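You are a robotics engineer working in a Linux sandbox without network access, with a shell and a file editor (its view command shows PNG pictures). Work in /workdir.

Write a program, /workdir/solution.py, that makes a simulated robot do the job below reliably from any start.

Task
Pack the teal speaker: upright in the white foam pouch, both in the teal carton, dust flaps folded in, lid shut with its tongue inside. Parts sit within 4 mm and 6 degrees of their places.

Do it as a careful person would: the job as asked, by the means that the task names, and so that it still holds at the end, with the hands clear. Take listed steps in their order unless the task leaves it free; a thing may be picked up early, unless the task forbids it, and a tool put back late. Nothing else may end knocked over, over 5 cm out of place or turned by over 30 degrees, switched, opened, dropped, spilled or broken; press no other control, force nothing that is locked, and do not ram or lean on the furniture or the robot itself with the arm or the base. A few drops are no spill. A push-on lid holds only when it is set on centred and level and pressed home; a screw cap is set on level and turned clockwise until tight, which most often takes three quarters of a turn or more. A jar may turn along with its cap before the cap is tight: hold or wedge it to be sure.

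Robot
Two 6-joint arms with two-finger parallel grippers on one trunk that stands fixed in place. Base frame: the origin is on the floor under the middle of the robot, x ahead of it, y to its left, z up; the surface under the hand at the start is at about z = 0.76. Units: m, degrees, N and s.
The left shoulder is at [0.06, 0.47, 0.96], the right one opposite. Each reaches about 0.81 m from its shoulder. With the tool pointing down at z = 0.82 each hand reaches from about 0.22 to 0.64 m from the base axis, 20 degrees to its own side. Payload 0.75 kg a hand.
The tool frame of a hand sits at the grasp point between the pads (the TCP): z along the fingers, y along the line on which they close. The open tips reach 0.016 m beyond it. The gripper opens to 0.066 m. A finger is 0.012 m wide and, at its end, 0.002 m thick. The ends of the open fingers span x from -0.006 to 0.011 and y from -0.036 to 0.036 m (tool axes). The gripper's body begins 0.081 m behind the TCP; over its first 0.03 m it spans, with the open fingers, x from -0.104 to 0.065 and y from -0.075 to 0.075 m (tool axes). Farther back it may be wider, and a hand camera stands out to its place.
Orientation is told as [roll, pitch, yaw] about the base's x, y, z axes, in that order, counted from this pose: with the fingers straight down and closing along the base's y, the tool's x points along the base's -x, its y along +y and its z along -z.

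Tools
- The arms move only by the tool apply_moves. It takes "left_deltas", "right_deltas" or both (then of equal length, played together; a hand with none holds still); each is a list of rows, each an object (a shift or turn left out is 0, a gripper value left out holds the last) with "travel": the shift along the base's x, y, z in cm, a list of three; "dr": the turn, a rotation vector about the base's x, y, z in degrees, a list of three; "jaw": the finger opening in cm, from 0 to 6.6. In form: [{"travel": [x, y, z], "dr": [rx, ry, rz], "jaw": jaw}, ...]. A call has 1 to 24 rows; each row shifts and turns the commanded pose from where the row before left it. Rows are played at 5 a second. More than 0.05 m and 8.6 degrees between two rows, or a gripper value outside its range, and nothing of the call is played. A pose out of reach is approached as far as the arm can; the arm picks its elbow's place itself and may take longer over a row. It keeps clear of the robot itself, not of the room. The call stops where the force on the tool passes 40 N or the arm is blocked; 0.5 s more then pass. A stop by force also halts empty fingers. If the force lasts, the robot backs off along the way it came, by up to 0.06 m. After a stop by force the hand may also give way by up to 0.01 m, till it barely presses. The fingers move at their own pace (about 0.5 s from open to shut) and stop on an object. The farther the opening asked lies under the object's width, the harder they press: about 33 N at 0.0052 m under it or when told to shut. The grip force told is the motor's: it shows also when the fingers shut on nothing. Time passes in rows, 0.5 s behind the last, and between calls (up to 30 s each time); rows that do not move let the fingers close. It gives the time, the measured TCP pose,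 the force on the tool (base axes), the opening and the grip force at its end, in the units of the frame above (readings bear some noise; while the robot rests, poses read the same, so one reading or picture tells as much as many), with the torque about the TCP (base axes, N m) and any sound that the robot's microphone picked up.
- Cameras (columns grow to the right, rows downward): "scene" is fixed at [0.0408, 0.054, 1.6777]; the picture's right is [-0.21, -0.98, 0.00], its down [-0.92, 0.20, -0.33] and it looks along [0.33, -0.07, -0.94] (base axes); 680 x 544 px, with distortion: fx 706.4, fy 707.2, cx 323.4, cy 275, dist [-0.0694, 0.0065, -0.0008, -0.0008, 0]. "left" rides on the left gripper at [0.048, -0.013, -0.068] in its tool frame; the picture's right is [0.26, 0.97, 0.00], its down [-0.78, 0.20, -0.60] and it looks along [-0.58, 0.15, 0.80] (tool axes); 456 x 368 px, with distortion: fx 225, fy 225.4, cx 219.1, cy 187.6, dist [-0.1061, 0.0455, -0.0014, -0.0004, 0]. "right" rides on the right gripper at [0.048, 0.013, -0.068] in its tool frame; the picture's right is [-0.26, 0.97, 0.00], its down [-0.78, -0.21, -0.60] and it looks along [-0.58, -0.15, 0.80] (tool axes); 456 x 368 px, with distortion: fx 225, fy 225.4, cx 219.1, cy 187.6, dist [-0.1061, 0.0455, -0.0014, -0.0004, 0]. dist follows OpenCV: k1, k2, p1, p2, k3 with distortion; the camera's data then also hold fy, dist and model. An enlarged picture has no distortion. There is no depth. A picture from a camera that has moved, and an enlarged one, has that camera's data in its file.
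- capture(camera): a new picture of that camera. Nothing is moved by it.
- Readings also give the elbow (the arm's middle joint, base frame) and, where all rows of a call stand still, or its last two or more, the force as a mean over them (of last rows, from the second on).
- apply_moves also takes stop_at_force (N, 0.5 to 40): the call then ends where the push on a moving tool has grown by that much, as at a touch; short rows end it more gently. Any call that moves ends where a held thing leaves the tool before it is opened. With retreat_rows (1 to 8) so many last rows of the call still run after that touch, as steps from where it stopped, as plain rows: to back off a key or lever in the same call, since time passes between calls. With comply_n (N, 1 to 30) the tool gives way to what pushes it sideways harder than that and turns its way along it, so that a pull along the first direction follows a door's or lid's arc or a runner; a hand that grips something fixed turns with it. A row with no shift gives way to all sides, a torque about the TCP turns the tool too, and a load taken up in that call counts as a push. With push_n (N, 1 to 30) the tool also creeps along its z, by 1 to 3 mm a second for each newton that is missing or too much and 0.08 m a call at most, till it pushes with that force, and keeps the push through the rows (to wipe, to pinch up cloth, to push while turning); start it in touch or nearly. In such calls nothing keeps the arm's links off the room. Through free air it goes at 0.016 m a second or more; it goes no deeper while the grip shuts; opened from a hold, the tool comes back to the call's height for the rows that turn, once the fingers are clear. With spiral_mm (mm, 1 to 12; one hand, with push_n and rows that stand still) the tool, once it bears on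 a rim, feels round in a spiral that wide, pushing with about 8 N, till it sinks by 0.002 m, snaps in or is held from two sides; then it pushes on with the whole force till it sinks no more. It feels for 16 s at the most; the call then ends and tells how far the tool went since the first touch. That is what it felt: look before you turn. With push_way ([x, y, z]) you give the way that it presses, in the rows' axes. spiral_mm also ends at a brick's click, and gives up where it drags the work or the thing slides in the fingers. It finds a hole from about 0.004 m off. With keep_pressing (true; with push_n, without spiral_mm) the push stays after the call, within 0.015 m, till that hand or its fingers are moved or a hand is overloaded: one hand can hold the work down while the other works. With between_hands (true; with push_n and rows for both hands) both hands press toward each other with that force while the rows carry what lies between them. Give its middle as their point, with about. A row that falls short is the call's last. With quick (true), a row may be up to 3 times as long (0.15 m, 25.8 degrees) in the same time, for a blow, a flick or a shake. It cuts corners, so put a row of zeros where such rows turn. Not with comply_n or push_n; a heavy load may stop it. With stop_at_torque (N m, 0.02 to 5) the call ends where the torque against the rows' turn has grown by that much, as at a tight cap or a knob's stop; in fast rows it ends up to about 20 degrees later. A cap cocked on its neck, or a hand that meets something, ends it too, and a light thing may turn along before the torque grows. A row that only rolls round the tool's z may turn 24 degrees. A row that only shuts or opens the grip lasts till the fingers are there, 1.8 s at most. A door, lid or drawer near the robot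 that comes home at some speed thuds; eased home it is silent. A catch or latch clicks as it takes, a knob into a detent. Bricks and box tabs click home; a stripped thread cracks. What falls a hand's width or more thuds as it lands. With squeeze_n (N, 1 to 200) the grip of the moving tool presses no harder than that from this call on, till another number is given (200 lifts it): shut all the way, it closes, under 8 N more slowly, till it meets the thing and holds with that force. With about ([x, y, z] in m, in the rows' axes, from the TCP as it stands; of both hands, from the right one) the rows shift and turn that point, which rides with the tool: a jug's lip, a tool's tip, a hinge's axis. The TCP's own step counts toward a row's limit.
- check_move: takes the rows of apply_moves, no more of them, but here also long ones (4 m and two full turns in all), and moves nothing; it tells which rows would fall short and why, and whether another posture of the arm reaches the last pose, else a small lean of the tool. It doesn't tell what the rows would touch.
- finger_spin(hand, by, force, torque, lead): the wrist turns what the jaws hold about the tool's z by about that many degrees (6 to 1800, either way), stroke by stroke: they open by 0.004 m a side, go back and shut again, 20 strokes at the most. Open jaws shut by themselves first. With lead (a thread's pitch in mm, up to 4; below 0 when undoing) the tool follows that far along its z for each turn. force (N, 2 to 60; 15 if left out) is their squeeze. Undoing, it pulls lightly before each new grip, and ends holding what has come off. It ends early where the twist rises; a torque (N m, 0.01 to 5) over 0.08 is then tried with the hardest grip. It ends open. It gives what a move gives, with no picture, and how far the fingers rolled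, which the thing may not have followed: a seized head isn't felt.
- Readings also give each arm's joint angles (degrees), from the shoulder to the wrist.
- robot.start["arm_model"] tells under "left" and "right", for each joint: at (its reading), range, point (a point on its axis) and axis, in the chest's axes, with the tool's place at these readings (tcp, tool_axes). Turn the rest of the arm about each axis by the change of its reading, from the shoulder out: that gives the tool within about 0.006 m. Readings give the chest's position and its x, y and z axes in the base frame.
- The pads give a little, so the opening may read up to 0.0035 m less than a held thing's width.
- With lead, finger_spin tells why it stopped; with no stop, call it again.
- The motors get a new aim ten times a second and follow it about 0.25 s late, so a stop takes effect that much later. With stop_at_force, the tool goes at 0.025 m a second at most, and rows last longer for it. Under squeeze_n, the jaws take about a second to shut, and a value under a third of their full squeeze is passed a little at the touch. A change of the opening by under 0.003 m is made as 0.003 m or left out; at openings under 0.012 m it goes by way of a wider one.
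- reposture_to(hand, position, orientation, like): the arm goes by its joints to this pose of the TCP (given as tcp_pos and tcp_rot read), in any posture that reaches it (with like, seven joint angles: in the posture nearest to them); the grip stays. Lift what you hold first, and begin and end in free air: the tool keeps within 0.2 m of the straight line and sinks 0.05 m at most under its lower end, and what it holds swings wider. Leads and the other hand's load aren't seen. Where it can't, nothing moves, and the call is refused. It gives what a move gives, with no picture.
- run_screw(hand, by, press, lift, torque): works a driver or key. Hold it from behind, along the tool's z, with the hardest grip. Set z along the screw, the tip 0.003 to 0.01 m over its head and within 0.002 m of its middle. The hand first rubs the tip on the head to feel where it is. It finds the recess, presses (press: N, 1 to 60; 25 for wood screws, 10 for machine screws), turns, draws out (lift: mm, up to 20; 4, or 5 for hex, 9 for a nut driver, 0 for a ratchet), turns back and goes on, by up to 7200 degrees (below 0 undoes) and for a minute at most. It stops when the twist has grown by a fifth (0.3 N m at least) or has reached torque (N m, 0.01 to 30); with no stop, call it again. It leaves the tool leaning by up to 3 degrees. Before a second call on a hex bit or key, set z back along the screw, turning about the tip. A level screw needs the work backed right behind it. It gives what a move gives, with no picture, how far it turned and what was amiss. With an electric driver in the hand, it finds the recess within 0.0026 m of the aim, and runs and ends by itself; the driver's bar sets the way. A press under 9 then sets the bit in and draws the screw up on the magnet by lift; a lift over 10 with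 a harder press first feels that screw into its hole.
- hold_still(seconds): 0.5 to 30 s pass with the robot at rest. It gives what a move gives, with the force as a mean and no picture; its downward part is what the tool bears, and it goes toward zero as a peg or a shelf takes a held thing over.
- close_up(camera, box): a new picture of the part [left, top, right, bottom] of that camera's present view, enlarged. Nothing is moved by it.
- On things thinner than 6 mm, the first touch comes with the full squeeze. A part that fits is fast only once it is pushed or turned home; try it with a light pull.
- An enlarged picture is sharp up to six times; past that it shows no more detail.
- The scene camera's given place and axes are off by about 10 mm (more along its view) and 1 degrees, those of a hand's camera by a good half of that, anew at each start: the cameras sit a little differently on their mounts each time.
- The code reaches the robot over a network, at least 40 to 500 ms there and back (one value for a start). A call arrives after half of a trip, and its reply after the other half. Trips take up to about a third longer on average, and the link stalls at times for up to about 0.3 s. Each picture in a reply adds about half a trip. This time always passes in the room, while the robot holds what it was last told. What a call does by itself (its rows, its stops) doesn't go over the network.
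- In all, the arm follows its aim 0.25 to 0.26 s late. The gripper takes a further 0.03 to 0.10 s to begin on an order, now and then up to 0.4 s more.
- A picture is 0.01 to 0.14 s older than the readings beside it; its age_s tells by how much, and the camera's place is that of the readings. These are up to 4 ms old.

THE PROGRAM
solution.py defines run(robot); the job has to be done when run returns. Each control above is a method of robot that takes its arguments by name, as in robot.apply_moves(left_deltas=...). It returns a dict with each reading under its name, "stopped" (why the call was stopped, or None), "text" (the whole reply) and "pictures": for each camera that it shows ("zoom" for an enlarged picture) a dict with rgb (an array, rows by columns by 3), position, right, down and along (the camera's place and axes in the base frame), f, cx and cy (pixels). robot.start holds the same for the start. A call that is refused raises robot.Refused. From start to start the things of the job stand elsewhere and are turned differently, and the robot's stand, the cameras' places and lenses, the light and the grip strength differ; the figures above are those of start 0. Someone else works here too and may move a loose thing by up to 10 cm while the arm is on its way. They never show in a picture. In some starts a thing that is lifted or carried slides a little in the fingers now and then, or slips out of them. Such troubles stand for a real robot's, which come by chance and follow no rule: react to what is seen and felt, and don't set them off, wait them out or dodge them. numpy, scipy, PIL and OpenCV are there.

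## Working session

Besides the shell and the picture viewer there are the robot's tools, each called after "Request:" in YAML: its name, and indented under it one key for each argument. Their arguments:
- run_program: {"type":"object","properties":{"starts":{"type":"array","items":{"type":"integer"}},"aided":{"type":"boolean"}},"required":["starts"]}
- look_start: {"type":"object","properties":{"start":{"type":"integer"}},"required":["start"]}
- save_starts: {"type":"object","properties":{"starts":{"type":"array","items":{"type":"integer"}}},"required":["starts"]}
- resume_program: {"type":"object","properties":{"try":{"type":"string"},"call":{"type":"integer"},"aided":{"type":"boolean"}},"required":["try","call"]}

Start 0 reads:
clock: 0.0
left_tcp_pos: [0.4019, 0.2325, 1.0039]
left_tcp_rot: [0.7, 1.0, -0.1]
left_force: [0.5, 0.4, 0.6]
left_wrist_torque: [0.02, -0.03, -0.03]
left_grip_width: 0.066
left_finger_force: 0.1
left_joint angles: [34.8, 12.5, 0.0, 84.5, 0.0, 84.3, 34.6]
left_elbow: [0.161, 0.3999, 1.24]
right_tcp_pos: [0.3317, -0.1204, 1.0033]
right_tcp_rot: [-1.0, 0.8, 0.3]
right_force: [0.5, 0.0, 0.0]
right_wrist_torque: [0.03, 0.03, 0.0]
right_grip_width: 0.066
right_finger_force: 0.0
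right_joint angles: [52.2, 17.8, 0.0, 76.9, 0.0, 86.6, 51.8]
right_elbow: [0.1509, -0.353, 1.2279]
chest position: [-0.0, -0.0, 0.96]
chest axes: [[1.0, 0.0, 0.0], [0.0, 1.0, 0.0], [0.0, 0.0, 1.0]]
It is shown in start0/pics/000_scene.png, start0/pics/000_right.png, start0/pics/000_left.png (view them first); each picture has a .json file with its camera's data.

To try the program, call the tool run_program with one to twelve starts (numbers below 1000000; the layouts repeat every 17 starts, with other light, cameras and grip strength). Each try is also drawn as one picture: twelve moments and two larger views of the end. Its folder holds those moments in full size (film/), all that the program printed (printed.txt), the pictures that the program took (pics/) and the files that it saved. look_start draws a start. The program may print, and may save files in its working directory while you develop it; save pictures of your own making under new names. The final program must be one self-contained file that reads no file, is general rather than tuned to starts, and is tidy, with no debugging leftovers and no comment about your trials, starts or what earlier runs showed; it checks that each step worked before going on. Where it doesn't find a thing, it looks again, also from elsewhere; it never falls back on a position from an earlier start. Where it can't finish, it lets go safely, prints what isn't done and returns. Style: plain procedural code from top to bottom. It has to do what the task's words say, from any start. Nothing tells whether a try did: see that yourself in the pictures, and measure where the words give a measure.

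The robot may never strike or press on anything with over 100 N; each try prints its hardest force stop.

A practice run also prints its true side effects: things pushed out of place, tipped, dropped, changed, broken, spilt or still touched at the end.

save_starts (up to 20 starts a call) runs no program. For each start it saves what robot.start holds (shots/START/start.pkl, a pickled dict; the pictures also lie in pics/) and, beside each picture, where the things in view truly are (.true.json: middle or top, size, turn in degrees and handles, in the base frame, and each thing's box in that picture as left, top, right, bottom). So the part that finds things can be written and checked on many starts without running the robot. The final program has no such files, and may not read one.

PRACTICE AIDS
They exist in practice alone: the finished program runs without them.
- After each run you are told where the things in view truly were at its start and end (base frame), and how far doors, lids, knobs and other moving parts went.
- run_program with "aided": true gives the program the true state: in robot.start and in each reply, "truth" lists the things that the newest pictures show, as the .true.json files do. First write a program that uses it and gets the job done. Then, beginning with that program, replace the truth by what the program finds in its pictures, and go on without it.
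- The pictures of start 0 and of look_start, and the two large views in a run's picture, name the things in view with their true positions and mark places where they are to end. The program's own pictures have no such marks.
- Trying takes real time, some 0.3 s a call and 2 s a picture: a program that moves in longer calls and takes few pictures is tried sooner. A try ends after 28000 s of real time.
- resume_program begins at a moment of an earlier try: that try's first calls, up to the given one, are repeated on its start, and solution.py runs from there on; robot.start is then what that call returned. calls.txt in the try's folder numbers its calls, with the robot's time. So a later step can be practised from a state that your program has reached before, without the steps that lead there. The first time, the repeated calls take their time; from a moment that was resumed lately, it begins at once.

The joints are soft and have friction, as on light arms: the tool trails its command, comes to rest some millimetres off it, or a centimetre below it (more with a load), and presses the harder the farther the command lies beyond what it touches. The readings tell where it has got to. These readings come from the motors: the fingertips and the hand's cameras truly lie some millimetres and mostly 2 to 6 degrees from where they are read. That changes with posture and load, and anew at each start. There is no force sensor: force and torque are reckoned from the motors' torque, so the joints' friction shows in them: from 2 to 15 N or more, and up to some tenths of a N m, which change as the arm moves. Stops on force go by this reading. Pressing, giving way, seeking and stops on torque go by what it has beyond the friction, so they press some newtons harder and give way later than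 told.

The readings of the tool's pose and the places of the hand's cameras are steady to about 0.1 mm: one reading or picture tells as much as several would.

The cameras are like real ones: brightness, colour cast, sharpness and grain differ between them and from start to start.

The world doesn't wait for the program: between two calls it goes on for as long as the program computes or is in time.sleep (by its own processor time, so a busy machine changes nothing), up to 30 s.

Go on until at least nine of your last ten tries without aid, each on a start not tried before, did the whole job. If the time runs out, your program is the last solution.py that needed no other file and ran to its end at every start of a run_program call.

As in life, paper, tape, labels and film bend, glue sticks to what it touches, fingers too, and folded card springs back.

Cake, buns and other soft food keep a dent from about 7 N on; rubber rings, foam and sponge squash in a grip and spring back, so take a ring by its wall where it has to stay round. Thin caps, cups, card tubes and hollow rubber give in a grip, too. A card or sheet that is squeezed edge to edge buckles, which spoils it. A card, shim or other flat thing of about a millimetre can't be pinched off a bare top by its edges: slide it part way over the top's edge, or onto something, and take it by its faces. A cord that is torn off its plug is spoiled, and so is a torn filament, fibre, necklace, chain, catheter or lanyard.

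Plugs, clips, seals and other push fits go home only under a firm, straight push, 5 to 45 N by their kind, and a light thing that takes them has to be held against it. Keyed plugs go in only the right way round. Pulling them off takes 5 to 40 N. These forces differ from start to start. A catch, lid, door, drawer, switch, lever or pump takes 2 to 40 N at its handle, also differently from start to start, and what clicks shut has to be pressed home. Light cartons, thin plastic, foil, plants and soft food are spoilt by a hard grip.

```bash
cd /workdir; ls -laR . | head -50; cat start0/pics/*.json; nproc; free -g; python3 -c "import cv2, scipy, numpy; print(cv2.__version__, scipy.__version__, numpy.__version__)"
```

```text
.:
total 16
drwxr-xr-x  4 agent agent 4096 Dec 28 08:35 .
drwxr-xr-x 22 root  root  4096 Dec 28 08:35 ..
drwxr-xr-x  2 agent agent 4096 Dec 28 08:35 pics
drwxr-xr-x  3 agent agent 4096 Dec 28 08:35 start0

./pics:
total 8
drwxr-xr-x 2 agent agent 4096 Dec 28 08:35 .
drwxr-xr-x 4 agent agent 4096 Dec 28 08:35 ..

./start0:
total 12
drwxr-xr-x 3 agent agent 4096 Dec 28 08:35 .
drwxr-xr-x 4 agent agent 4096 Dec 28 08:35 ..
drwxr-xr-x 2 agent agent 4096 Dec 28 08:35 pics

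./start0/pics:
total 1016
drwxr-xr-x 2 agent agent   4096 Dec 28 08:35 .
drwxr-xr-x 3 agent agent   4096 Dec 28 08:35 ..
-rw-r--r-- 1 agent agent    275 Jan  1  1970 000_left.json
-rw-r--r-- 1 agent agent 224298 Jan  1  1970 000_left.png
-rw-r--r-- 1 agent agent    281 Jan  1  1970 000_right.json
-rw-r--r-- 1 agent agent 250310 Jan  1  1970 000_right.png
-rw-r--r-- 1 agent agent    275 Jan  1  1970 000_scene.json
-rw-r--r-- 1 agent agent 538363 Jan  1  1970 000_scene.png
{"position": [0.3559, 0.2187, 1.072], "right": [-0.2526, 0.9674, 0.016], "down": [0.7869, 0.1958, 0.5851], "along": [0.563, 0.1604, -0.8107], "f": 225.0, "cx": 219.1, "cy": 187.6, "fy": 225.4, "dist": [-0.1061, 0.0455, -0.0014, -0.0004, 0], "model": "radial", "age_s": 0.047}{"position": [0.2848, -0.1068, 1.0716], "right": [0.2511, 0.9677, -0.0213], "down": [0.7851, -0.1908, 0.5893], "along": [0.5662, -0.1647, -0.8076], "f": 225.0, "cx": 219.1, "cy": 187.6, "fy": 225.4, "dist": [-0.1061, 0.0455, -0.0014, -0.0004, 0], "model": "radial", "age_s": 0.022}{"position": [0.0408, 0.054, 1.6777], "right": [-0.2148, -0.9767, 0.0], "down": [-0.921, 0.2025, -0.3328], "along": [0.325, -0.0715, -0.943], "f": 706.4, "cx": 323.4, "cy": 275.0, "fy": 707.2, "dist": [-0.0694, 0.0065, -0.0008, -0.0008, 0], "model": "radial", "age_s": 0.059}2
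               total        used        free      shared  buff/cache   available
Mem:               3           0           3           0           0           3
Swap:              0           0           0
4.12.0 1.16.1 2.3.5
```

View /workdir/start0/pics/000_scene.png

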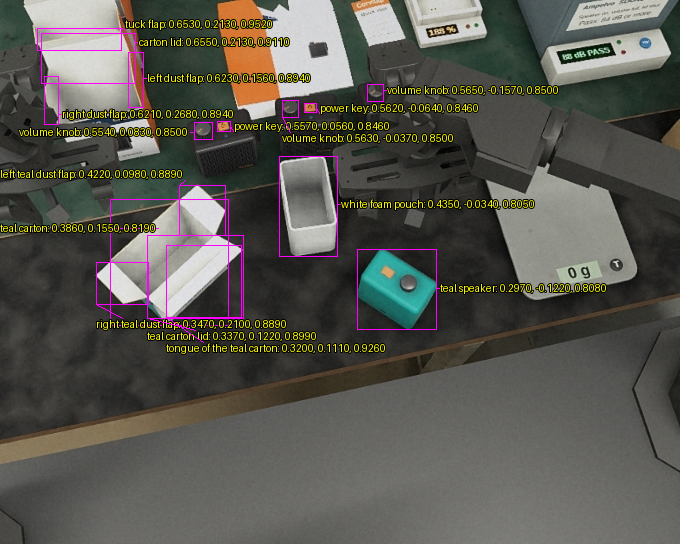

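View /workdir/start0/pics/000_right.png

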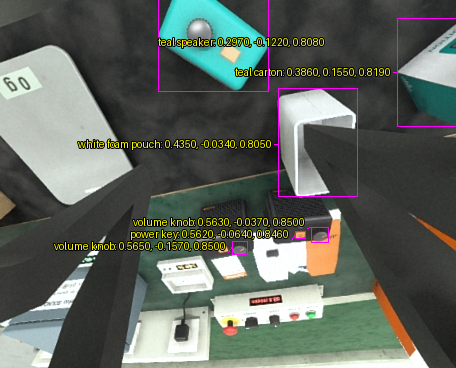

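View /workdir/start0/pics/000_left.png

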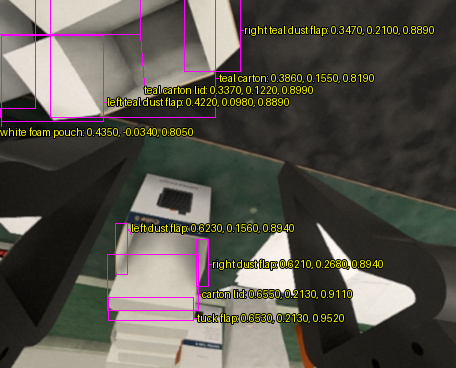

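Request:
save_starts:
  starts: [0,1,2,3,4,5,6,7,8,9,10,11,12,13,14,15,16]

```text
shots/0: start.pkl, pics/000_scene.true.json, pics/000_right.true.json, pics/000_left.true.json
shots/1: start.pkl, pics/000_scene.true.json, pics/000_right.true.json, pics/000_left.true.json
shots/2: start.pkl, pics/000_scene.true.json, pics/000_right.true.json, pics/000_left.true.json
shots/3: start.pkl, pics/000_scene.true.json, pics/000_right.true.json, pics/000_left.true.json
shots/4: start.pkl, pics/000_scene.true.json, pics/000_right.true.json, pics/000_left.true.json
shots/5: start.pkl, pics/000_scene.true.json, pics/000_right.true.json, pics/000_left.true.json
shots/6: start.pkl, pics/000_scene.true.json, pics/000_right.true.json, pics/000_left.true.json
shots/7: start.pkl, pics/000_scene.true.json, pics/000_right.true.json, pics/000_left.true.json
shots/8: start.pkl, pics/000_scene.true.json, pics/000_right.true.json, pics/000_left.true.json
shots/9: start.pkl, pics/000_scene.true.json, pics/000_right.true.json, pics/000_left.true.json
shots/10: start.pkl, pics/000_scene.true.json, pics/000_right.true.json, pics/000_left.true.json
shots/11: start.pkl, pics/000_scene.true.json, pics/000_right.true.json, pics/000_left.true.json
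shots/12: start.pkl, pics/000_scene.true.json, pics/000_right.true.json, pics/000_left.true.json
shots/13: start.pkl, pics/000_scene.true.json, pics/000_right.true.json, pics/000_left.true.json
shots/14: start.pkl, pics/000_scene.true.json, pics/000_right.true.json, pics/000_left.true.json
shots/15: start.pkl, pics/000_scene.true.json, pics/000_right.true.json, pics/000_left.true.json
shots/16: start.pkl, pics/000_scene.true.json, pics/000_right.true.json, pics/000_left.true.json
```

```bash
cd /workdir; ls shots/0 shots/0/pics; python3 -c "
import json,pickle
d=json.load(open('shots/0/pics/000_scene.true.json'))
print(type(d))
for t in (d if isinstance(d,list) else d.items()): print(t)
s=pickle.load(open('shots/0/start.pkl','rb'))
for k,v in s.items():
    if k=='pictures':
        for c,p in v.items(): print(c,{a:(b if a!='rgb' else b.shape) for a,b in p.items()})
    else: print(k,':',v)
"
```

```text
shots/0:
pics
start.pkl

shots/0/pics:
000_left.json
000_left.png
000_left.true.json
000_right.json
000_right.png
000_right.true.json
000_scene.json
000_scene.png
000_scene.true.json
<class 'dict'>
('time_s', 0.0)
('things', [{'name': 'teal carton', 'centre': [0.386, 0.155, 0.819], 'size': [0.113, 0.07, 0.118], 'yaw': -56.0, 'tilt': 0, 'foot_top_z': [0.76, 0.877], 'box': [110, 199, 228, 325]}, {'name': 'white foam pouch', 'centre': [0.435, -0.034, 0.805], 'size': [0.101, 0.062, 0.09], 'yaw': 177.0, 'tilt': 0, 'foot_top_z': [0.76, 0.85], 'box': [279, 156, 337, 256]}, {'name': 'teal speaker', 'centre': [0.297, -0.122, 0.808], 'size': [0.087, 0.052, 0.096], 'yaw': 43.0, 'tilt': 0, 'foot_top_z': [0.76, 0.856], 'box': [357, 249, 436, 329]}, {'name': 'right teal dust flap', 'centre': [0.347, 0.21, 0.889], 'handles': [[0.343, 0.219, 0.899]], 'moves': 'turns', 'axis': [-0.83,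 -0.56, 0.0], 'pivot': [0.355, 0.202, 0.876], 'now': 132.0, 'shut_open': [0.0, 90.0], 'box': [96, 262, 148, 304]}, {'name': 'teal carton lid', 'centre': [0.337, 0.122, 0.899], 'handles': [[0.321, 0.111, 0.916]], 'moves': 'turns', 'axis': [0.56, -0.83, 0.0], 'pivot': [0.358, 0.136, 0.878], 'now': 140.1, 'shut_open': [0.0, 90.0], 'box': [147, 235, 243, 318]}, {'name': 'tongue of the teal carton', 'centre': [0.32, 0.111, 0.926], 'moves': 'turns', 'axis': [-0.56, 0.83, 0.0], 'pivot': [0.315, 0.108, 0.921], 'now': 100.0, 'shut_open': [90.0, 0.0], 'box': [166, 245, 241, 317]}, {'name': 'left teal dust flap', 'centre': [0.422, 0.098, 0.889], 'handles': [[0.429, 0.092, 0.899]], 'moves': 'turns', 'axis': [0.83, 0.56, 0.0], 'pivot': [0.417, 0.109, 0.876], 'now': 132.0, 'shut_open': [0.0, 90.0], 'box': [179, 185, 225, 235]}, {'name': 'right dust flap', 'centre': [0.621, 0.268, 0.894], 'handles': [[0.62, 0.268, 0.907]], 'moves': 'turns', 'axis': [-1.0, -0.02, 0.0], 'pivot': [0.62, 0.268, 0.876], 'now': 90.0, 'shut_open': [0.0, 90.0], 'box': [44, 76, 58, 124]}, {'name': 'tuck flap', 'centre': [0.653, 0.213, 0.952], 'moves': 'turns', 'axis': [0.02, -1.0, 0.0], 'pivot': [0.655, 0.213, 0.945], 'now': 12.0, 'shut_open': [90.0, 0.0], 'box': [37, 28, 121, 50]}, {'name': 'left dust flap', 'centre': [0.623, 0.156, 0.894], 'handles': [[0.621, 0.156, 0.907]], 'moves': 'turns', 'axis': [1.0, 0.02, 0.0], 'pivot': [0.621, 0.156, 0.876], 'now': 90.0, 'shut_open': [0.0, 90.0], 'box': [128, 52, 143, 107]}, {'name': 'volume knob', 'centre': [0.554, 0.083, 0.85], 'handles': [[0.554, 0.083, 0.851]], 'moves': 'turns', 'axis': [0.0, 0.0, -1.0], 'pivot': [0.554, 0.083, 0.845], 'now': 60.0, 'shut_open': [0.0, 120.0], 'box': [194, 122, 212, 139]}, {'name': 'carton lid', 'centre': [0.655, 0.213, 0.911], 'handles':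 [[0.655, 0.213, 0.937]], 'moves': 'turns', 'axis': [-0.02, 1.0, 0.0], 'pivot': [0.655, 0.213, 0.878], 'now': 90.0, 'shut_open': [0.0, 90.0], 'box': [41, 33, 135, 83]}, {'name': 'volume knob', 'centre': [0.565, -0.157, 0.85], 'handles': [[0.565, -0.157, 0.851]], 'moves': 'turns', 'axis': [0.0, 0.0, -1.0], 'pivot': [0.565, -0.157, 0.845], 'now': 60.0, 'shut_open': [0.0, 120.0], 'box': [367, 84, 383, 101]}, {'name': 'power key', 'centre': [0.557, 0.056, 0.846], 'handles': [[0.557, 0.056, 0.848]], 'moves': 'slides', 'axis': [0.0, 0.0, -1.0], 'now': -0.0, 'shut_open': [0.0, 0.002], 'box': [217, 121, 230, 131]}, {'name': 'power key', 'centre': [0.562, -0.064, 0.846], 'handles': [[0.562, -0.064, 0.848]], 'moves': 'slides', 'axis': [0.0, 0.0, -1.0], 'now': -0.0, 'shut_open': [0.0, 0.002], 'box': [304, 103, 316, 112]}, {'name': 'volume knob', 'centre': [0.563, -0.037, 0.85], 'handles': [[0.563, -0.037, 0.851]], 'moves': 'turns', 'axis': [0.0, 0.0, -1.0], 'pivot': [0.563, -0.037, 0.845], 'now': 60.0, 'shut_open': [0.0, 120.0], 'box': [282, 100, 298, 117]}])
stopped : None
text : clock: 0.0
left_tcp_pos: [0.4019, 0.2325, 1.0039]
left_tcp_rot: [0.7, 1.0, -0.1]
left_force: [0.5, 0.4, 0.6]
left_wrist_torque: [0.02, -0.03, -0.03]
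left_grip_width: 0.066
left_finger_force: 0.1
left_joint angles: [34.8, 12.5, 0.0, 84.5, 0.0, 84.3, 34.6]
left_elbow: [0.161, 0.3999, 1.24]
right_tcp_pos: [0.3317, -0.1204, 1.0033]
right_tcp_rot: [-1.0, 0.8, 0.3]
right_force: [0.5, 0.0, 0.0]
right_wrist_torque: [0.03, 0.03, 0.0]
right_grip_width: 0.066
right_finger_force: 0.0
right_joint angles: [52.2, 17.8, 0.0, 76.9, 0.0, 86.6, 51.8]
right_elbow: [0.1509, -0.353, 1.2279]
chest position: [-0.0, -0.0, 0.96]
chest axes: [[1.0, 0.0, 0.0], [0.0, 1.0, 0.0], [0.0, 0.0, 1.0]]
clock : 0.0
left_tcp_pos : [0.4019, 0.2325, 1.0039]
left_tcp_rot : [0.7, 1.0, -0.1]
left_force : [0.5, 0.4, 0.6]
left_wrist_torque : [0.02, -0.03, -0.03]
left_grip_width : 0.066
left_finger_force : 0.1
left_joint angles : [34.8, 12.5, 0.0, 84.5, 0.0, 84.3, 34.6]
left_elbow : [0.161, 0.3999, 1.24]
right_tcp_pos : [0.3317, -0.1204, 1.0033]
right_tcp_rot : [-1.0, 0.8, 0.3]
right_force : [0.5, 0.0, 0.0]
right_wrist_torque : [0.03, 0.03, 0.0]
right_grip_width : 0.066
right_finger_force : 0.0
right_joint angles : [52.2, 17.8, 0.0, 76.9, 0.0, 86.6, 51.8]
right_elbow : [0.1509, -0.353, 1.2279]
chest position : [-0.0, -0.0, 0.96]
chest axes : [[1.0, 0.0, 0.0], [0.0, 1.0, 0.0], [0.0, 0.0, 1.0]]
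scene {'position': array([0.0408, 0.054 , 1.6777]), 'right': array([-0.2148, -0.9767,  0.    ]), 'down': array([-0.921 ,  0.2025, -0.3328]), 'along': array([ 0.325 , -0.0715, -0.943 ]), 'f': 706.4, 'cx': 323.4, 'cy': 275.0, 'fy': 707.2, 'dist': array([-0.0694,  0.0065, -0.0008, -0.0008,  0.    ]), 'model': 'radial', 'age_s': 0.059, 'rgb': (544, 680, 3)}
right {'position': array([ 0.2848, -0.1068,  1.0716]), 'right': array([ 0.2511,  0.9677, -0.0213]), 'down': array([ 0.7851, -0.1908,  0.5893]), 'along': array([ 0.5662, -0.1647, -0.8076]), 'f': 225.0, 'cx': 219.1, 'cy': 187.6, 'fy': 225.4, 'dist': array([-0.1061,  0.0455, -0.0014, -0.0004,  0.    ]), 'model': 'radial', 'age_s': 0.022, 'rgb': (368, 456, 3)}
left {'position': array([0.3559, 0.2187, 1.072 ]), 'right': array([-0.2526,  0.9674,  0.016 ]), 'down': array([0.7869, 0.1958, 0.5851]), 'along': array([ 0.563 ,  0.1604, -0.8107]), 'f': 225.0, 'cx': 219.1, 'cy': 187.6, 'fy': 225.4, 'dist': array([-0.1061,  0.0455, -0.0014, -0.0004,  0.    ]), 'model': 'radial', 'age_s': 0.047, 'rgb': (368, 456, 3)}
arm_model : {'left': {'at': [34.8, 12.48, 0.0, 84.5, -0.02, 84.29, 34.61], 'range': [[-175.0, 175.0], [-104.0, 70.0], [0.0, 0.0], [2.0, 178.0], [-175.0, 175.0], [-105.0, 126.0], [-175.0, 175.0]], 'point': [[0.06, 0.47, -0.048], [0.06, 0.47, 0.0], [0.06, 0.47, 0.0], [0.161, 0.3998, 0.28], [0.324, 0.2865, 0.2557], [0.4055, 0.2299, 0.2436], [0.4036, 0.2312, 0.1389]], 'axis': [[0.0, 0.0, -1.0], [0.5707, 0.8211, 0.0], [0.0, 0.0, 0.0], [0.5707, 0.8211, 0.0], [-0.815, 0.5665, 0.1216], [0.5708, 0.8211, 0.0004], [0.018, -0.013, 0.9998]], 'slides': [False, False, False, False, False, False, False], 'tcp': [0.402, 0.2325, 0.0439], 'tool_axes': [[-0.9998, 0.0025, 0.0173], [0.0027, 0.9999, 0.013], [-0.0172, 0.013, -0.9998]]}, 'right': {'at':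 [52.16, 17.76, 0.0, 76.94, 0.03, 86.59, 51.81], 'range': [[-175.0, 175.0], [-104.0, 70.0], [0.0, 0.0], [2.0, 178.0], [-175.0, 175.0], [-105.0, 126.0], [-175.0, 175.0]], 'point': [[0.06, -0.47, -0.0481], [0.06, -0.47, 0.0], [0.06, -0.47, 0.0], [0.1509, -0.353, 0.2675], [0.2732, -0.1955, 0.2512], [0.3344, -0.1168, 0.243], [0.3329, -0.1187, 0.1383]], 'axis': [[0.0, 0.0, 1.0], [-0.7897, 0.6135, 0.0], [0.0, 0.0, 0.0], [-0.7897, 0.6135, 0.0], [0.6114, 0.7871, -0.0819], [-0.7897, 0.6135, 0.0006], [-0.0142, -0.0173, -0.9997]], 'slides': [False, False, False, False, False, False, False], 'tcp': [0.3316, -0.1203, 0.0433], 'tool_axes': [[-0.9999, -0.0052, 0.0135], [-0.0054, 0.9998, -0.0172], [-0.0134, -0.0173, -0.9998]]}}
```

```bash
cd /workdir; python3 -c "
import json,pickle
import numpy as np
for i in range(17):
    d=json.load(open(f'shots/{i}/pics/000_scene.true.json'))
    s=pickle.load(open(f'shots/{i}/start.pkl','rb'))
    print('---',i, s['left_tcp_pos'], s['right_tcp_pos'], s['chest position'], s['pictures']['scene']['position'], s['pictures']['scene']['along'],s['pictures']['scene']['f'],s['pictures']['scene']['rgb'].shape,s['pictures']['left']['rgb'].shape, s['pictures']['left']['f'])
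    for t in d['things']:
        if 'teal' in t['name'] or 'pouch' in t['name']:
            if 'size' in t: print('  ',t['name'],t['centre'],t['size'],t['yaw'],t['tilt'],t['foot_top_z'])
            else: print('     ',t['name'],t['centre'],t['pivot'],t['axis'],t['now'])
"
python3 -c "
from PIL import Image
import numpy as np
for k in range(3):
    ims=[Image.open(f'/workdir/shots/{i}/pics/000_scene.png').convert('RGB').resize((680,544)) for i in range(k*6,min(17,k*6+6))]
    W=Image.new('RGB',(680*3,544*2))
    for j,im in enumerate(ims): W.paste(im,((j%3)*680,(j//3)*544))
    W.save(f'/tmp/m{k}.png')
"
```

```text
--- 0 [0.4019, 0.2325, 1.0039] [0.3317, -0.1204, 1.0033] [-0.0, -0.0, 0.96] [0.0408 0.054  1.6777] [ 0.325  -0.0715 -0.943 ] 706.4 (544, 680, 3) (368, 456, 3) 225.0
   teal carton [0.386, 0.155, 0.819] [0.113, 0.07, 0.118] -56.0 0 [0.76, 0.877]
   white foam pouch [0.435, -0.034, 0.805] [0.101, 0.062, 0.09] 177.0 0 [0.76, 0.85]
   teal speaker [0.297, -0.122, 0.808] [0.087, 0.052, 0.096] 43.0 0 [0.76, 0.856]
      right teal dust flap [0.347, 0.21, 0.889] [0.355, 0.202, 0.876] [-0.83, -0.56, 0.0] 132.0
      teal carton lid [0.337, 0.122, 0.899] [0.358, 0.136, 0.878] [0.56, -0.83, 0.0] 140.1
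      tongue of the teal carton [0.32, 0.111, 0.926] [0.315, 0.108, 0.921] [-0.56, 0.83, 0.0] 100.0
      left teal dust flap [0.422, 0.098, 0.889] [0.417, 0.109, 0.876] [0.83, 0.56, 0.0] 132.0
--- 1 [0.3119, 0.7302, 0.9968] [0.3778, -0.1769, 1.0038] [-0.0001, 0.0001, 0.9602] [0.0921 0.377  1.8699] [ 0.2497 -0.3902 -0.8862] 706.4 (544, 680, 3) (368, 456, 3) 225.0
   teal carton [0.46, 0.149, 0.819] [0.113, 0.07, 0.118] -169.0 0 [0.76, 0.877]
   white foam pouch [0.416, -0.03, 0.805] [0.101, 0.062, 0.09] 156.0 0 [0.76, 0.85]
   teal speaker [0.42, -0.175, 0.808] [0.087, 0.052, 0.096] -88.0 0 [0.76, 0.856]
      left teal dust flap [0.394, 0.138, 0.889] [0.405, 0.138, 0.876] [0.2, -0.98, 0.0] 132.0
      right teal dust flap [0.525, 0.165, 0.889] [0.515, 0.16, 0.876] [-0.2, 0.98, 0.0] 132.0
--- 2 [0.2733, 0.0954, 1.0718] [0.2614, -0.1238, 1.0754] [-0.0001, -0.0, 0.9599] [ 0.5338 -0.2033  2.0143] [-0.1709  0.1696 -0.9706] 706.4 (544, 680, 3) (368, 456, 3) 225.0
   teal carton [0.35, -0.005, 0.819] [0.113, 0.07, 0.118] 48.0 0 [0.76, 0.877]
   white foam pouch [0.447, -0.164, 0.805] [0.101, 0.062, 0.09] 30.0 0 [0.76, 0.85]
   teal speaker [0.473, 0.044, 0.808] [0.087, 0.052, 0.096] -103.0 0 [0.76, 0.856]
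      right teal dust flap [0.306, -0.056, 0.889] [0.312, -0.046, 0.876] [0.74, -0.67, 0.0] 132.0
      tongue of the teal carton [0.408, -0.058, 0.926] [0.413, -0.062, 0.921] [-0.67, -0.74, 0.0] 100.0
      left teal dust flap [0.396, 0.044, 0.889] [0.387, 0.037, 0.876] [-0.74, 0.67, 0.0] 132.0
      teal carton lid [0.394, -0.044, 0.899] [0.375, -0.028, 0.878] [0.67, 0.74, 0.0] 140.1
--- 3 [0.374, 0.1858, 1.004] [0.3248, -0.7185, 1.0629] [-0.0001, 0.0001, 0.9601] [-0.0056 -0.2387  1.8305] [ 0.2984 -0.0234 -0.9542] 504.3 (544, 680, 3) (368, 456, 3) 225.0
   teal carton [0.371, 0.135, 0.819] [0.113, 0.07, 0.118] 3.0 0 [0.76, 0.877]
   white foam pouch [0.44, -0.2, 0.805] [0.101, 0.062, 0.09] 123.0 0 [0.76, 0.85]
   teal speaker [0.32, -0.077, 0.808] [0.087, 0.052, 0.096] 30.0 0 [0.76, 0.856]
      left teal dust flap [0.438, 0.137, 0.889] [0.427, 0.138, 0.876] [-0.04, 1.0, 0.0] 132.0
      right teal dust flap [0.304, 0.13, 0.889] [0.315, 0.133, 0.876] [0.04, -1.0, 0.0] 132.0
      teal carton lid [0.374, 0.076, 0.899] [0.373, 0.101, 0.878] [1.0, 0.04, 0.0] 140.1
      tongue of the teal carton [0.375, 0.056, 0.926] [0.375, 0.05, 0.921] [-1.0, -0.04, 0.0] 100.0
--- 4 [0.3149, 0.728, 1.0192] [0.2627, -0.1216, 1.0939] [-0.0001, -0.0, 0.96] [0.5038 0.2057 1.8986] [-0.1826 -0.2132 -0.9598] 706.4 (544, 680, 3) (368, 456, 3) 225.0
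   teal carton [0.448, 0.146, 0.819] [0.113, 0.07, 0.118] 41.0 0 [0.76, 0.877]
   white foam pouch [0.443, -0.04, 0.805] [0.101, 0.062, 0.09] 119.0 0 [0.76, 0.85]
   teal speaker [0.398, -0.178, 0.808] [0.087, 0.052, 0.096] 163.0 0 [0.76, 0.856]
      right teal dust flap [0.398, 0.1, 0.889] [0.406, 0.109, 0.876] [0.66, -0.75, 0.0] 132.0
      tongue of the teal carton [0.5, 0.087, 0.926] [0.504, 0.082, 0.921] [-0.75, -0.66, 0.0] 100.0
      teal carton lid [0.487, 0.102, 0.899] [0.47, 0.12, 0.878] [0.75, 0.66, 0.0] 140.1
      left teal dust flap [0.499, 0.189, 0.889] [0.489, 0.183, 0.876] [-0.66, 0.75, 0.0] 132.0
--- 5 [0.3648, 0.2032, 1.0314] [0.3394, -0.0942, 1.0022] [0.0, 0.0001, 0.96] [ 0.1417 -0.2229  1.6781] [ 0.2595  0.3173 -0.9121] 706.4 (544, 680, 3) (368, 456, 3) 225.0
   teal carton [0.398, 0.143, 0.819] [0.113, 0.07, 0.118] 32.0 0 [0.76, 0.877]
   white foam pouch [0.481, -0.149, 0.805] [0.101, 0.062, 0.09] -92.0 0 [0.76, 0.85]
   teal speaker [0.348, -0.042, 0.808] [0.087, 0.052, 0.096] 95.0 0 [0.76, 0.856]
      left teal dust flap [0.456, 0.177, 0.889] [0.445, 0.172, 0.876] [-0.53, 0.85, 0.0] 132.0
      right teal dust flap [0.342, 0.106, 0.889] [0.35, 0.114, 0.876] [0.53, -0.85, 0.0] 132.0
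      tongue of the teal carton [0.44, 0.076, 0.926] [0.443, 0.071, 0.921] [-0.85, -0.53, 0.0] 100.0
      teal carton lid [0.429, 0.093, 0.899] [0.416, 0.114, 0.878] [0.85, 0.53, 0.0] 140.1
--- 6 [0.2614, 0.1243, 1.0977] [0.3247, -0.7165, 0.9944] [-0.0, -0.0001, 0.9601] [ 0.3269 -0.3276  1.8903] [-0.024   0.3066 -0.9515] 706.4 (544, 680, 3) (368, 456, 3) 225.0
   teal carton [0.413, 0.133, 0.819] [0.113, 0.07, 0.118] 36.0 0 [0.76, 0.877]
   white foam pouch [0.498, -0.176, 0.805] [0.101, 0.062, 0.09] 42.0 0 [0.76, 0.85]
   teal speaker [0.349, -0.092, 0.808] [0.087, 0.052, 0.096] -30.0 0 [0.76, 0.856]
      right teal dust flap [0.359, 0.092, 0.889] [0.368, 0.1, 0.876] [0.59, -0.81, 0.0] 132.0
      tongue of the teal carton [0.459, 0.069, 0.926] [0.463, 0.064, 0.921] [-0.81, -0.59, 0.0] 100.0
      teal carton lid [0.448, 0.085, 0.899] [0.433, 0.105, 0.878] [0.81, 0.59, 0.0] 140.1
      left teal dust flap [0.468, 0.171, 0.889] [0.458, 0.166, 0.876] [-0.59, 0.81, 0.0] 132.0
--- 7 [0.327, 0.1351, 1.0034] [0.3323, -0.1175, 1.037] [0.0, -0.0001, 0.9599] [ 0.1153 -0.1821  2.0087] [ 0.1192  0.1675 -0.9786] 706.4 (544, 680, 3) (368, 456, 3) 225.0
   teal carton [0.346, 0.106, 0.819] [0.113, 0.07, 0.118] -17.0 0 [0.76, 0.877]
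   white foam pouch [0.45, -0.015, 0.805] [0.101, 0.062, 0.09] 85.0 0 [0.76, 0.85]
   teal speaker [0.278, -0.084, 0.808] [0.087, 0.052, 0.096] 126.0 0 [0.76, 0.856]
      right teal dust flap [0.281, 0.125, 0.889] [0.293, 0.123, 0.876] [-0.3, -0.95, 0.0] 132.0
      tongue of the teal carton [0.322, 0.031, 0.926] [0.32, 0.025, 0.921] [-0.95, 0.3, 0.0] 100.0
      teal carton lid [0.328, 0.05, 0.899] [0.336, 0.074, 0.878] [0.95, -0.3, 0.0] 140.1
      left teal dust flap [0.41, 0.084, 0.889] [0.399, 0.09, 0.876] [0.3, 0.95, 0.0] 132.0
--- 8 [0.3828, 0.2217, 1.0291] [0.2674, -0.1103, 1.0651] [-0.0, -0.0001, 0.96] [ 0.2009 -0.0895  1.7139] [ 0.1994  0.1434 -0.9694] 706.4 (544, 680, 3) (368, 456, 3) 225.0
   teal carton [0.42, 0.173, 0.819] [0.113, 0.07, 0.118] -47.0 0 [0.76, 0.877]
   white foam pouch [0.443, -0.155, 0.805] [0.101, 0.062, 0.09] -137.0 0 [0.76, 0.85]
   teal speaker [0.395, -0.016, 0.808] [0.087, 0.052, 0.096] -81.0 0 [0.76, 0.856]
      right teal dust flap [0.373, 0.221, 0.889] [0.382, 0.214, 0.876] [-0.73, -0.68, 0.0] 132.0
      tongue of the teal carton [0.362, 0.119, 0.926] [0.357, 0.115, 0.921] [-0.68, 0.73, 0.0] 100.0
      teal carton lid [0.376, 0.132, 0.899] [0.395, 0.15, 0.878] [0.68, -0.73, 0.0] 140.1
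      left teal dust flap [0.464, 0.122, 0.889] [0.458, 0.132, 0.876] [0.73, 0.68, 0.0] 132.0
--- 9 [0.3274, 0.1342, 1.0034] [0.3235, -0.142, 1.0513] [0.0001, 0.0001, 0.9601] [ 0.487  -0.0983  1.645 ] [-0.2454  0.1363 -0.9598] 706.4 (544, 680, 3) (368, 456, 3) 225.0
   teal carton [0.438, 0.075, 0.819] [0.113, 0.07, 0.118] 129.0 0 [0.76, 0.877]
   white foam pouch [0.405, -0.138, 0.805] [0.101, 0.062, 0.09] 91.0 0 [0.76, 0.85]
   teal speaker [0.296, -0.077, 0.808] [0.087, 0.052, 0.096] -166.0 0 [0.76, 0.856]
      left teal dust flap [0.398, 0.129, 0.889] [0.404, 0.119, 0.876] [-0.78, -0.62, 0.0] 132.0
      teal carton lid [0.485, 0.112, 0.899] [0.465, 0.096, 0.878] [-0.62, 0.78, 0.0] 140.1
      tongue of the teal carton [0.5, 0.125, 0.926] [0.505, 0.128, 0.921] [0.62, -0.78, 0.0] 100.0
      right teal dust flap [0.482, 0.024, 0.889] [0.473, 0.031, 0.876] [0.78, 0.62, 0.0] 132.0
--- 10 [0.322, 0.1472, 1.0042] [0.3455, -0.695, 1.0709] [-0.0001, -0.0001, 0.96] [ 0.5776 -0.3771  1.8515] [-0.3475  0.1525 -0.9252] 517.8 (544, 680, 3) (368, 456, 3) 225.0
   teal carton [0.384, 0.16, 0.819] [0.113, 0.07, 0.118] 148.0 0 [0.76, 0.877]
   white foam pouch [0.464, -0.063, 0.805] [0.101, 0.062, 0.09] -117.0 0 [0.76, 0.85]
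   teal speaker [0.34, -0.131, 0.808] [0.087, 0.052, 0.096] -51.0 0 [0.76, 0.856]
      left teal dust flap [0.328, 0.197, 0.889] [0.337, 0.19, 0.876] [-0.53, -0.85, 0.0] 132.0
      tongue of the teal carton [0.426, 0.228, 0.926] [0.429, 0.233, 0.921] [0.85, -0.53, 0.0] 100.0
      teal carton lid [0.416, 0.211, 0.899] [0.402, 0.189, 0.878] [-0.85, 0.53, 0.0] 140.1
      right teal dust flap [0.442, 0.126, 0.889] [0.432, 0.131, 0.876] [0.53, 0.85, 0.0] 132.0
--- 11 [0.3309, 0.1247, 1.0243] [0.3157, -0.1582, 1.0759] [0.0001, -0.0001, 0.9599] [0.5591 0.2026 1.9957] [-0.2521 -0.2159 -0.9433] 706.4 (544, 680, 3) (368, 456, 3) 225.0
   teal carton [0.426, 0.09, 0.819] [0.113, 0.07, 0.118] -166.0 0 [0.76, 0.877]
   white foam pouch [0.447, -0.029, 0.805] [0.101, 0.062, 0.09] 14.0 0 [0.76, 0.85]
   teal speaker [0.293, -0.138, 0.808] [0.087, 0.052, 0.096] 122.0 0 [0.76, 0.856]
      tongue of the teal carton [0.408, 0.167, 0.926] [0.406, 0.173, 0.921] [0.97, 0.23, 0.0] 100.0
      left teal dust flap [0.361, 0.076, 0.889] [0.372, 0.077, 0.876] [0.23, -0.97, 0.0] 132.0
      teal carton lid [0.412, 0.148, 0.899] [0.418, 0.123, 0.878] [-0.97, -0.23, 0.0] 140.1
      right teal dust flap [0.491, 0.108, 0.889] [0.481, 0.103, 0.876] [-0.23, 0.97, 0.0] 132.0
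--- 12 [0.3046, 0.1796, 1.0909] [0.3413, -0.086, 1.0024] [-0.0001, -0.0, 0.96] [ 0.5685 -0.0642  1.6867] [-0.3573  0.0807 -0.9305] 706.4 (544, 680, 3) (368, 456, 3) 225.0
   teal carton [0.428, 0.175, 0.819] [0.113, 0.07, 0.118] 22.0 0 [0.76, 0.877]
   white foam pouch [0.323, 0.024, 0.805] [0.101, 0.062, 0.09] -114.0 0 [0.76, 0.85]
   teal speaker [0.308, -0.187, 0.808] [0.087, 0.052, 0.096] 155.0 0 [0.76, 0.856]
      right teal dust flap [0.366, 0.149, 0.889] [0.376, 0.155, 0.876] [0.37, -0.93, 0.0] 132.0
      tongue of the teal carton [0.457, 0.101, 0.926] [0.46, 0.096, 0.921] [-0.93, -0.37, 0.0] 100.0
      teal carton lid [0.45, 0.12, 0.899] [0.441, 0.143, 0.878] [0.93, 0.37, 0.0] 140.1
      left teal dust flap [0.491, 0.198, 0.889] [0.48, 0.195, 0.876] [-0.37, 0.93, 0.0] 132.0
--- 13 [0.3161, 0.7289, 1.0908] [0.2774, -0.0795, 1.0714] [-0.0, 0.0001, 0.9599] [0.2892 0.2729 1.9061] [ 0.075  -0.2751 -0.9585] 706.4 (544, 680, 3) (368, 456, 3) 225.0
   teal carton [0.477, 0.134, 0.819] [0.113, 0.07, 0.118] 161.0 0 [0.76, 0.877]
   white foam pouch [0.449, -0.034, 0.805] [0.101, 0.062, 0.09] 101.0 0 [0.76, 0.85]
   teal speaker [0.426, -0.157, 0.808] [0.087, 0.052, 0.096] -71.0 0 [0.76, 0.856]
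      left teal dust flap [0.414, 0.158, 0.889] [0.424, 0.153, 0.876] [-0.33, -0.94, 0.0] 132.0
      right teal dust flap [0.541, 0.114, 0.889] [0.53, 0.116, 0.876] [0.33, 0.94, 0.0] 132.0
      teal carton lid [0.497, 0.191, 0.899] [0.488, 0.167, 0.878] [-0.94, 0.33, 0.0] 140.1
      tongue of the teal carton [0.503, 0.209, 0.926] [0.505, 0.215, 0.921] [0.94, -0.33, 0.0] 100.0
--- 14 [0.3754, 0.1827, 1.0042] [0.2732, -0.0943, 1.0714] [0.0001, 0.0001, 0.96] [ 0.2929 -0.1035  1.7193] [-0.002  0.126 -0.992] 686.0 (544, 680, 3) (368, 456, 3) 225.0
   teal carton [0.411, 0.157, 0.819] [0.113, 0.07, 0.118] 137.0 0 [0.76, 0.877]
   white foam pouch [0.357, -0.178, 0.805] [0.101, 0.062, 0.09] -40.0 0 [0.76, 0.85]
   teal speaker [0.408, 0.031, 0.808] [0.087, 0.052, 0.096] -144.0 0 [0.76, 0.856]
      left teal dust flap [0.363, 0.204, 0.889] [0.37, 0.195, 0.876] [-0.68, -0.73, 0.0] 132.0
      tongue of the teal carton [0.465, 0.215, 0.926] [0.469, 0.219, 0.921] [0.73, -0.68, 0.0] 100.0
      teal carton lid [0.452, 0.2, 0.899] [0.435, 0.182, 0.878] [-0.73, 0.68, 0.0] 140.1
      right teal dust flap [0.461, 0.112, 0.889] [0.452, 0.119, 0.876] [0.68, 0.73, 0.0] 132.0
--- 15 [0.3143, 0.7269, 0.993] [0.3377, -0.1022, 1.0031] [0.0001, -0.0, 0.9601] [0.0397 0.2026 1.8134] [ 0.2634  0.0741 -0.9618] 552.2 (544, 680, 3) (368, 456, 3) 225.0
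   teal carton [0.471, 0.104, 0.819] [0.113, 0.07, 0.118] -85.0 0 [0.76, 0.877]
   white foam pouch [0.407, -0.079, 0.805] [0.101, 0.062, 0.09] 153.0 0 [0.76, 0.85]
   teal speaker [0.516, -0.052, 0.808] [0.087, 0.052, 0.096] 100.0 0 [0.76, 0.856]
      tongue of the teal carton [0.392, 0.098, 0.926] [0.386, 0.098, 0.921] [-0.08, 1.0, 0.0] 100.0
      left teal dust flap [0.475, 0.037, 0.889] [0.476, 0.049, 0.876] [1.0, 0.08, 0.0] 132.0
      teal carton lid [0.412, 0.1, 0.899] [0.437, 0.102, 0.878] [0.08, -1.0, 0.0] 140.1
      right teal dust flap [0.464, 0.171, 0.889] [0.467, 0.16, 0.876] [-1.0, -0.08, 0.0] 132.0
--- 16 [0.299, 0.1896, 1.1049] [0.3384, -0.097, 1.0028] [0.0001, 0.0002, 0.96] [ 0.0359 -0.0571  1.671 ] [ 0.3235  0.091  -0.9418] 572.2 (544, 680, 3) (368, 456, 3) 225.0
   teal carton [0.432, 0.155, 0.819] [0.113, 0.07, 0.118] 1.0 0 [0.76, 0.877]
   white foam pouch [0.397, 0.02, 0.805] [0.101, 0.062, 0.09] -67.0 0 [0.76, 0.85]
   teal speaker [0.314, -0.168, 0.808] [0.087, 0.052, 0.096] -16.0 0 [0.76, 0.856]
      tongue of the teal carton [0.433, 0.076, 0.926] [0.433, 0.07, 0.921] [-1.0, -0.02, 0.0] 100.0
      right teal dust flap [0.364, 0.152, 0.889] [0.376, 0.154, 0.876] [0.02, -1.0, 0.0] 132.0
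      teal carton lid [0.433, 0.096, 0.899] [0.432, 0.121, 0.878] [1.0, 0.02, 0.0] 140.1
      left teal dust flap [0.499, 0.155, 0.889] [0.487, 0.156, 0.876] [-0.02, 1.0, 0.0] 132.0
```

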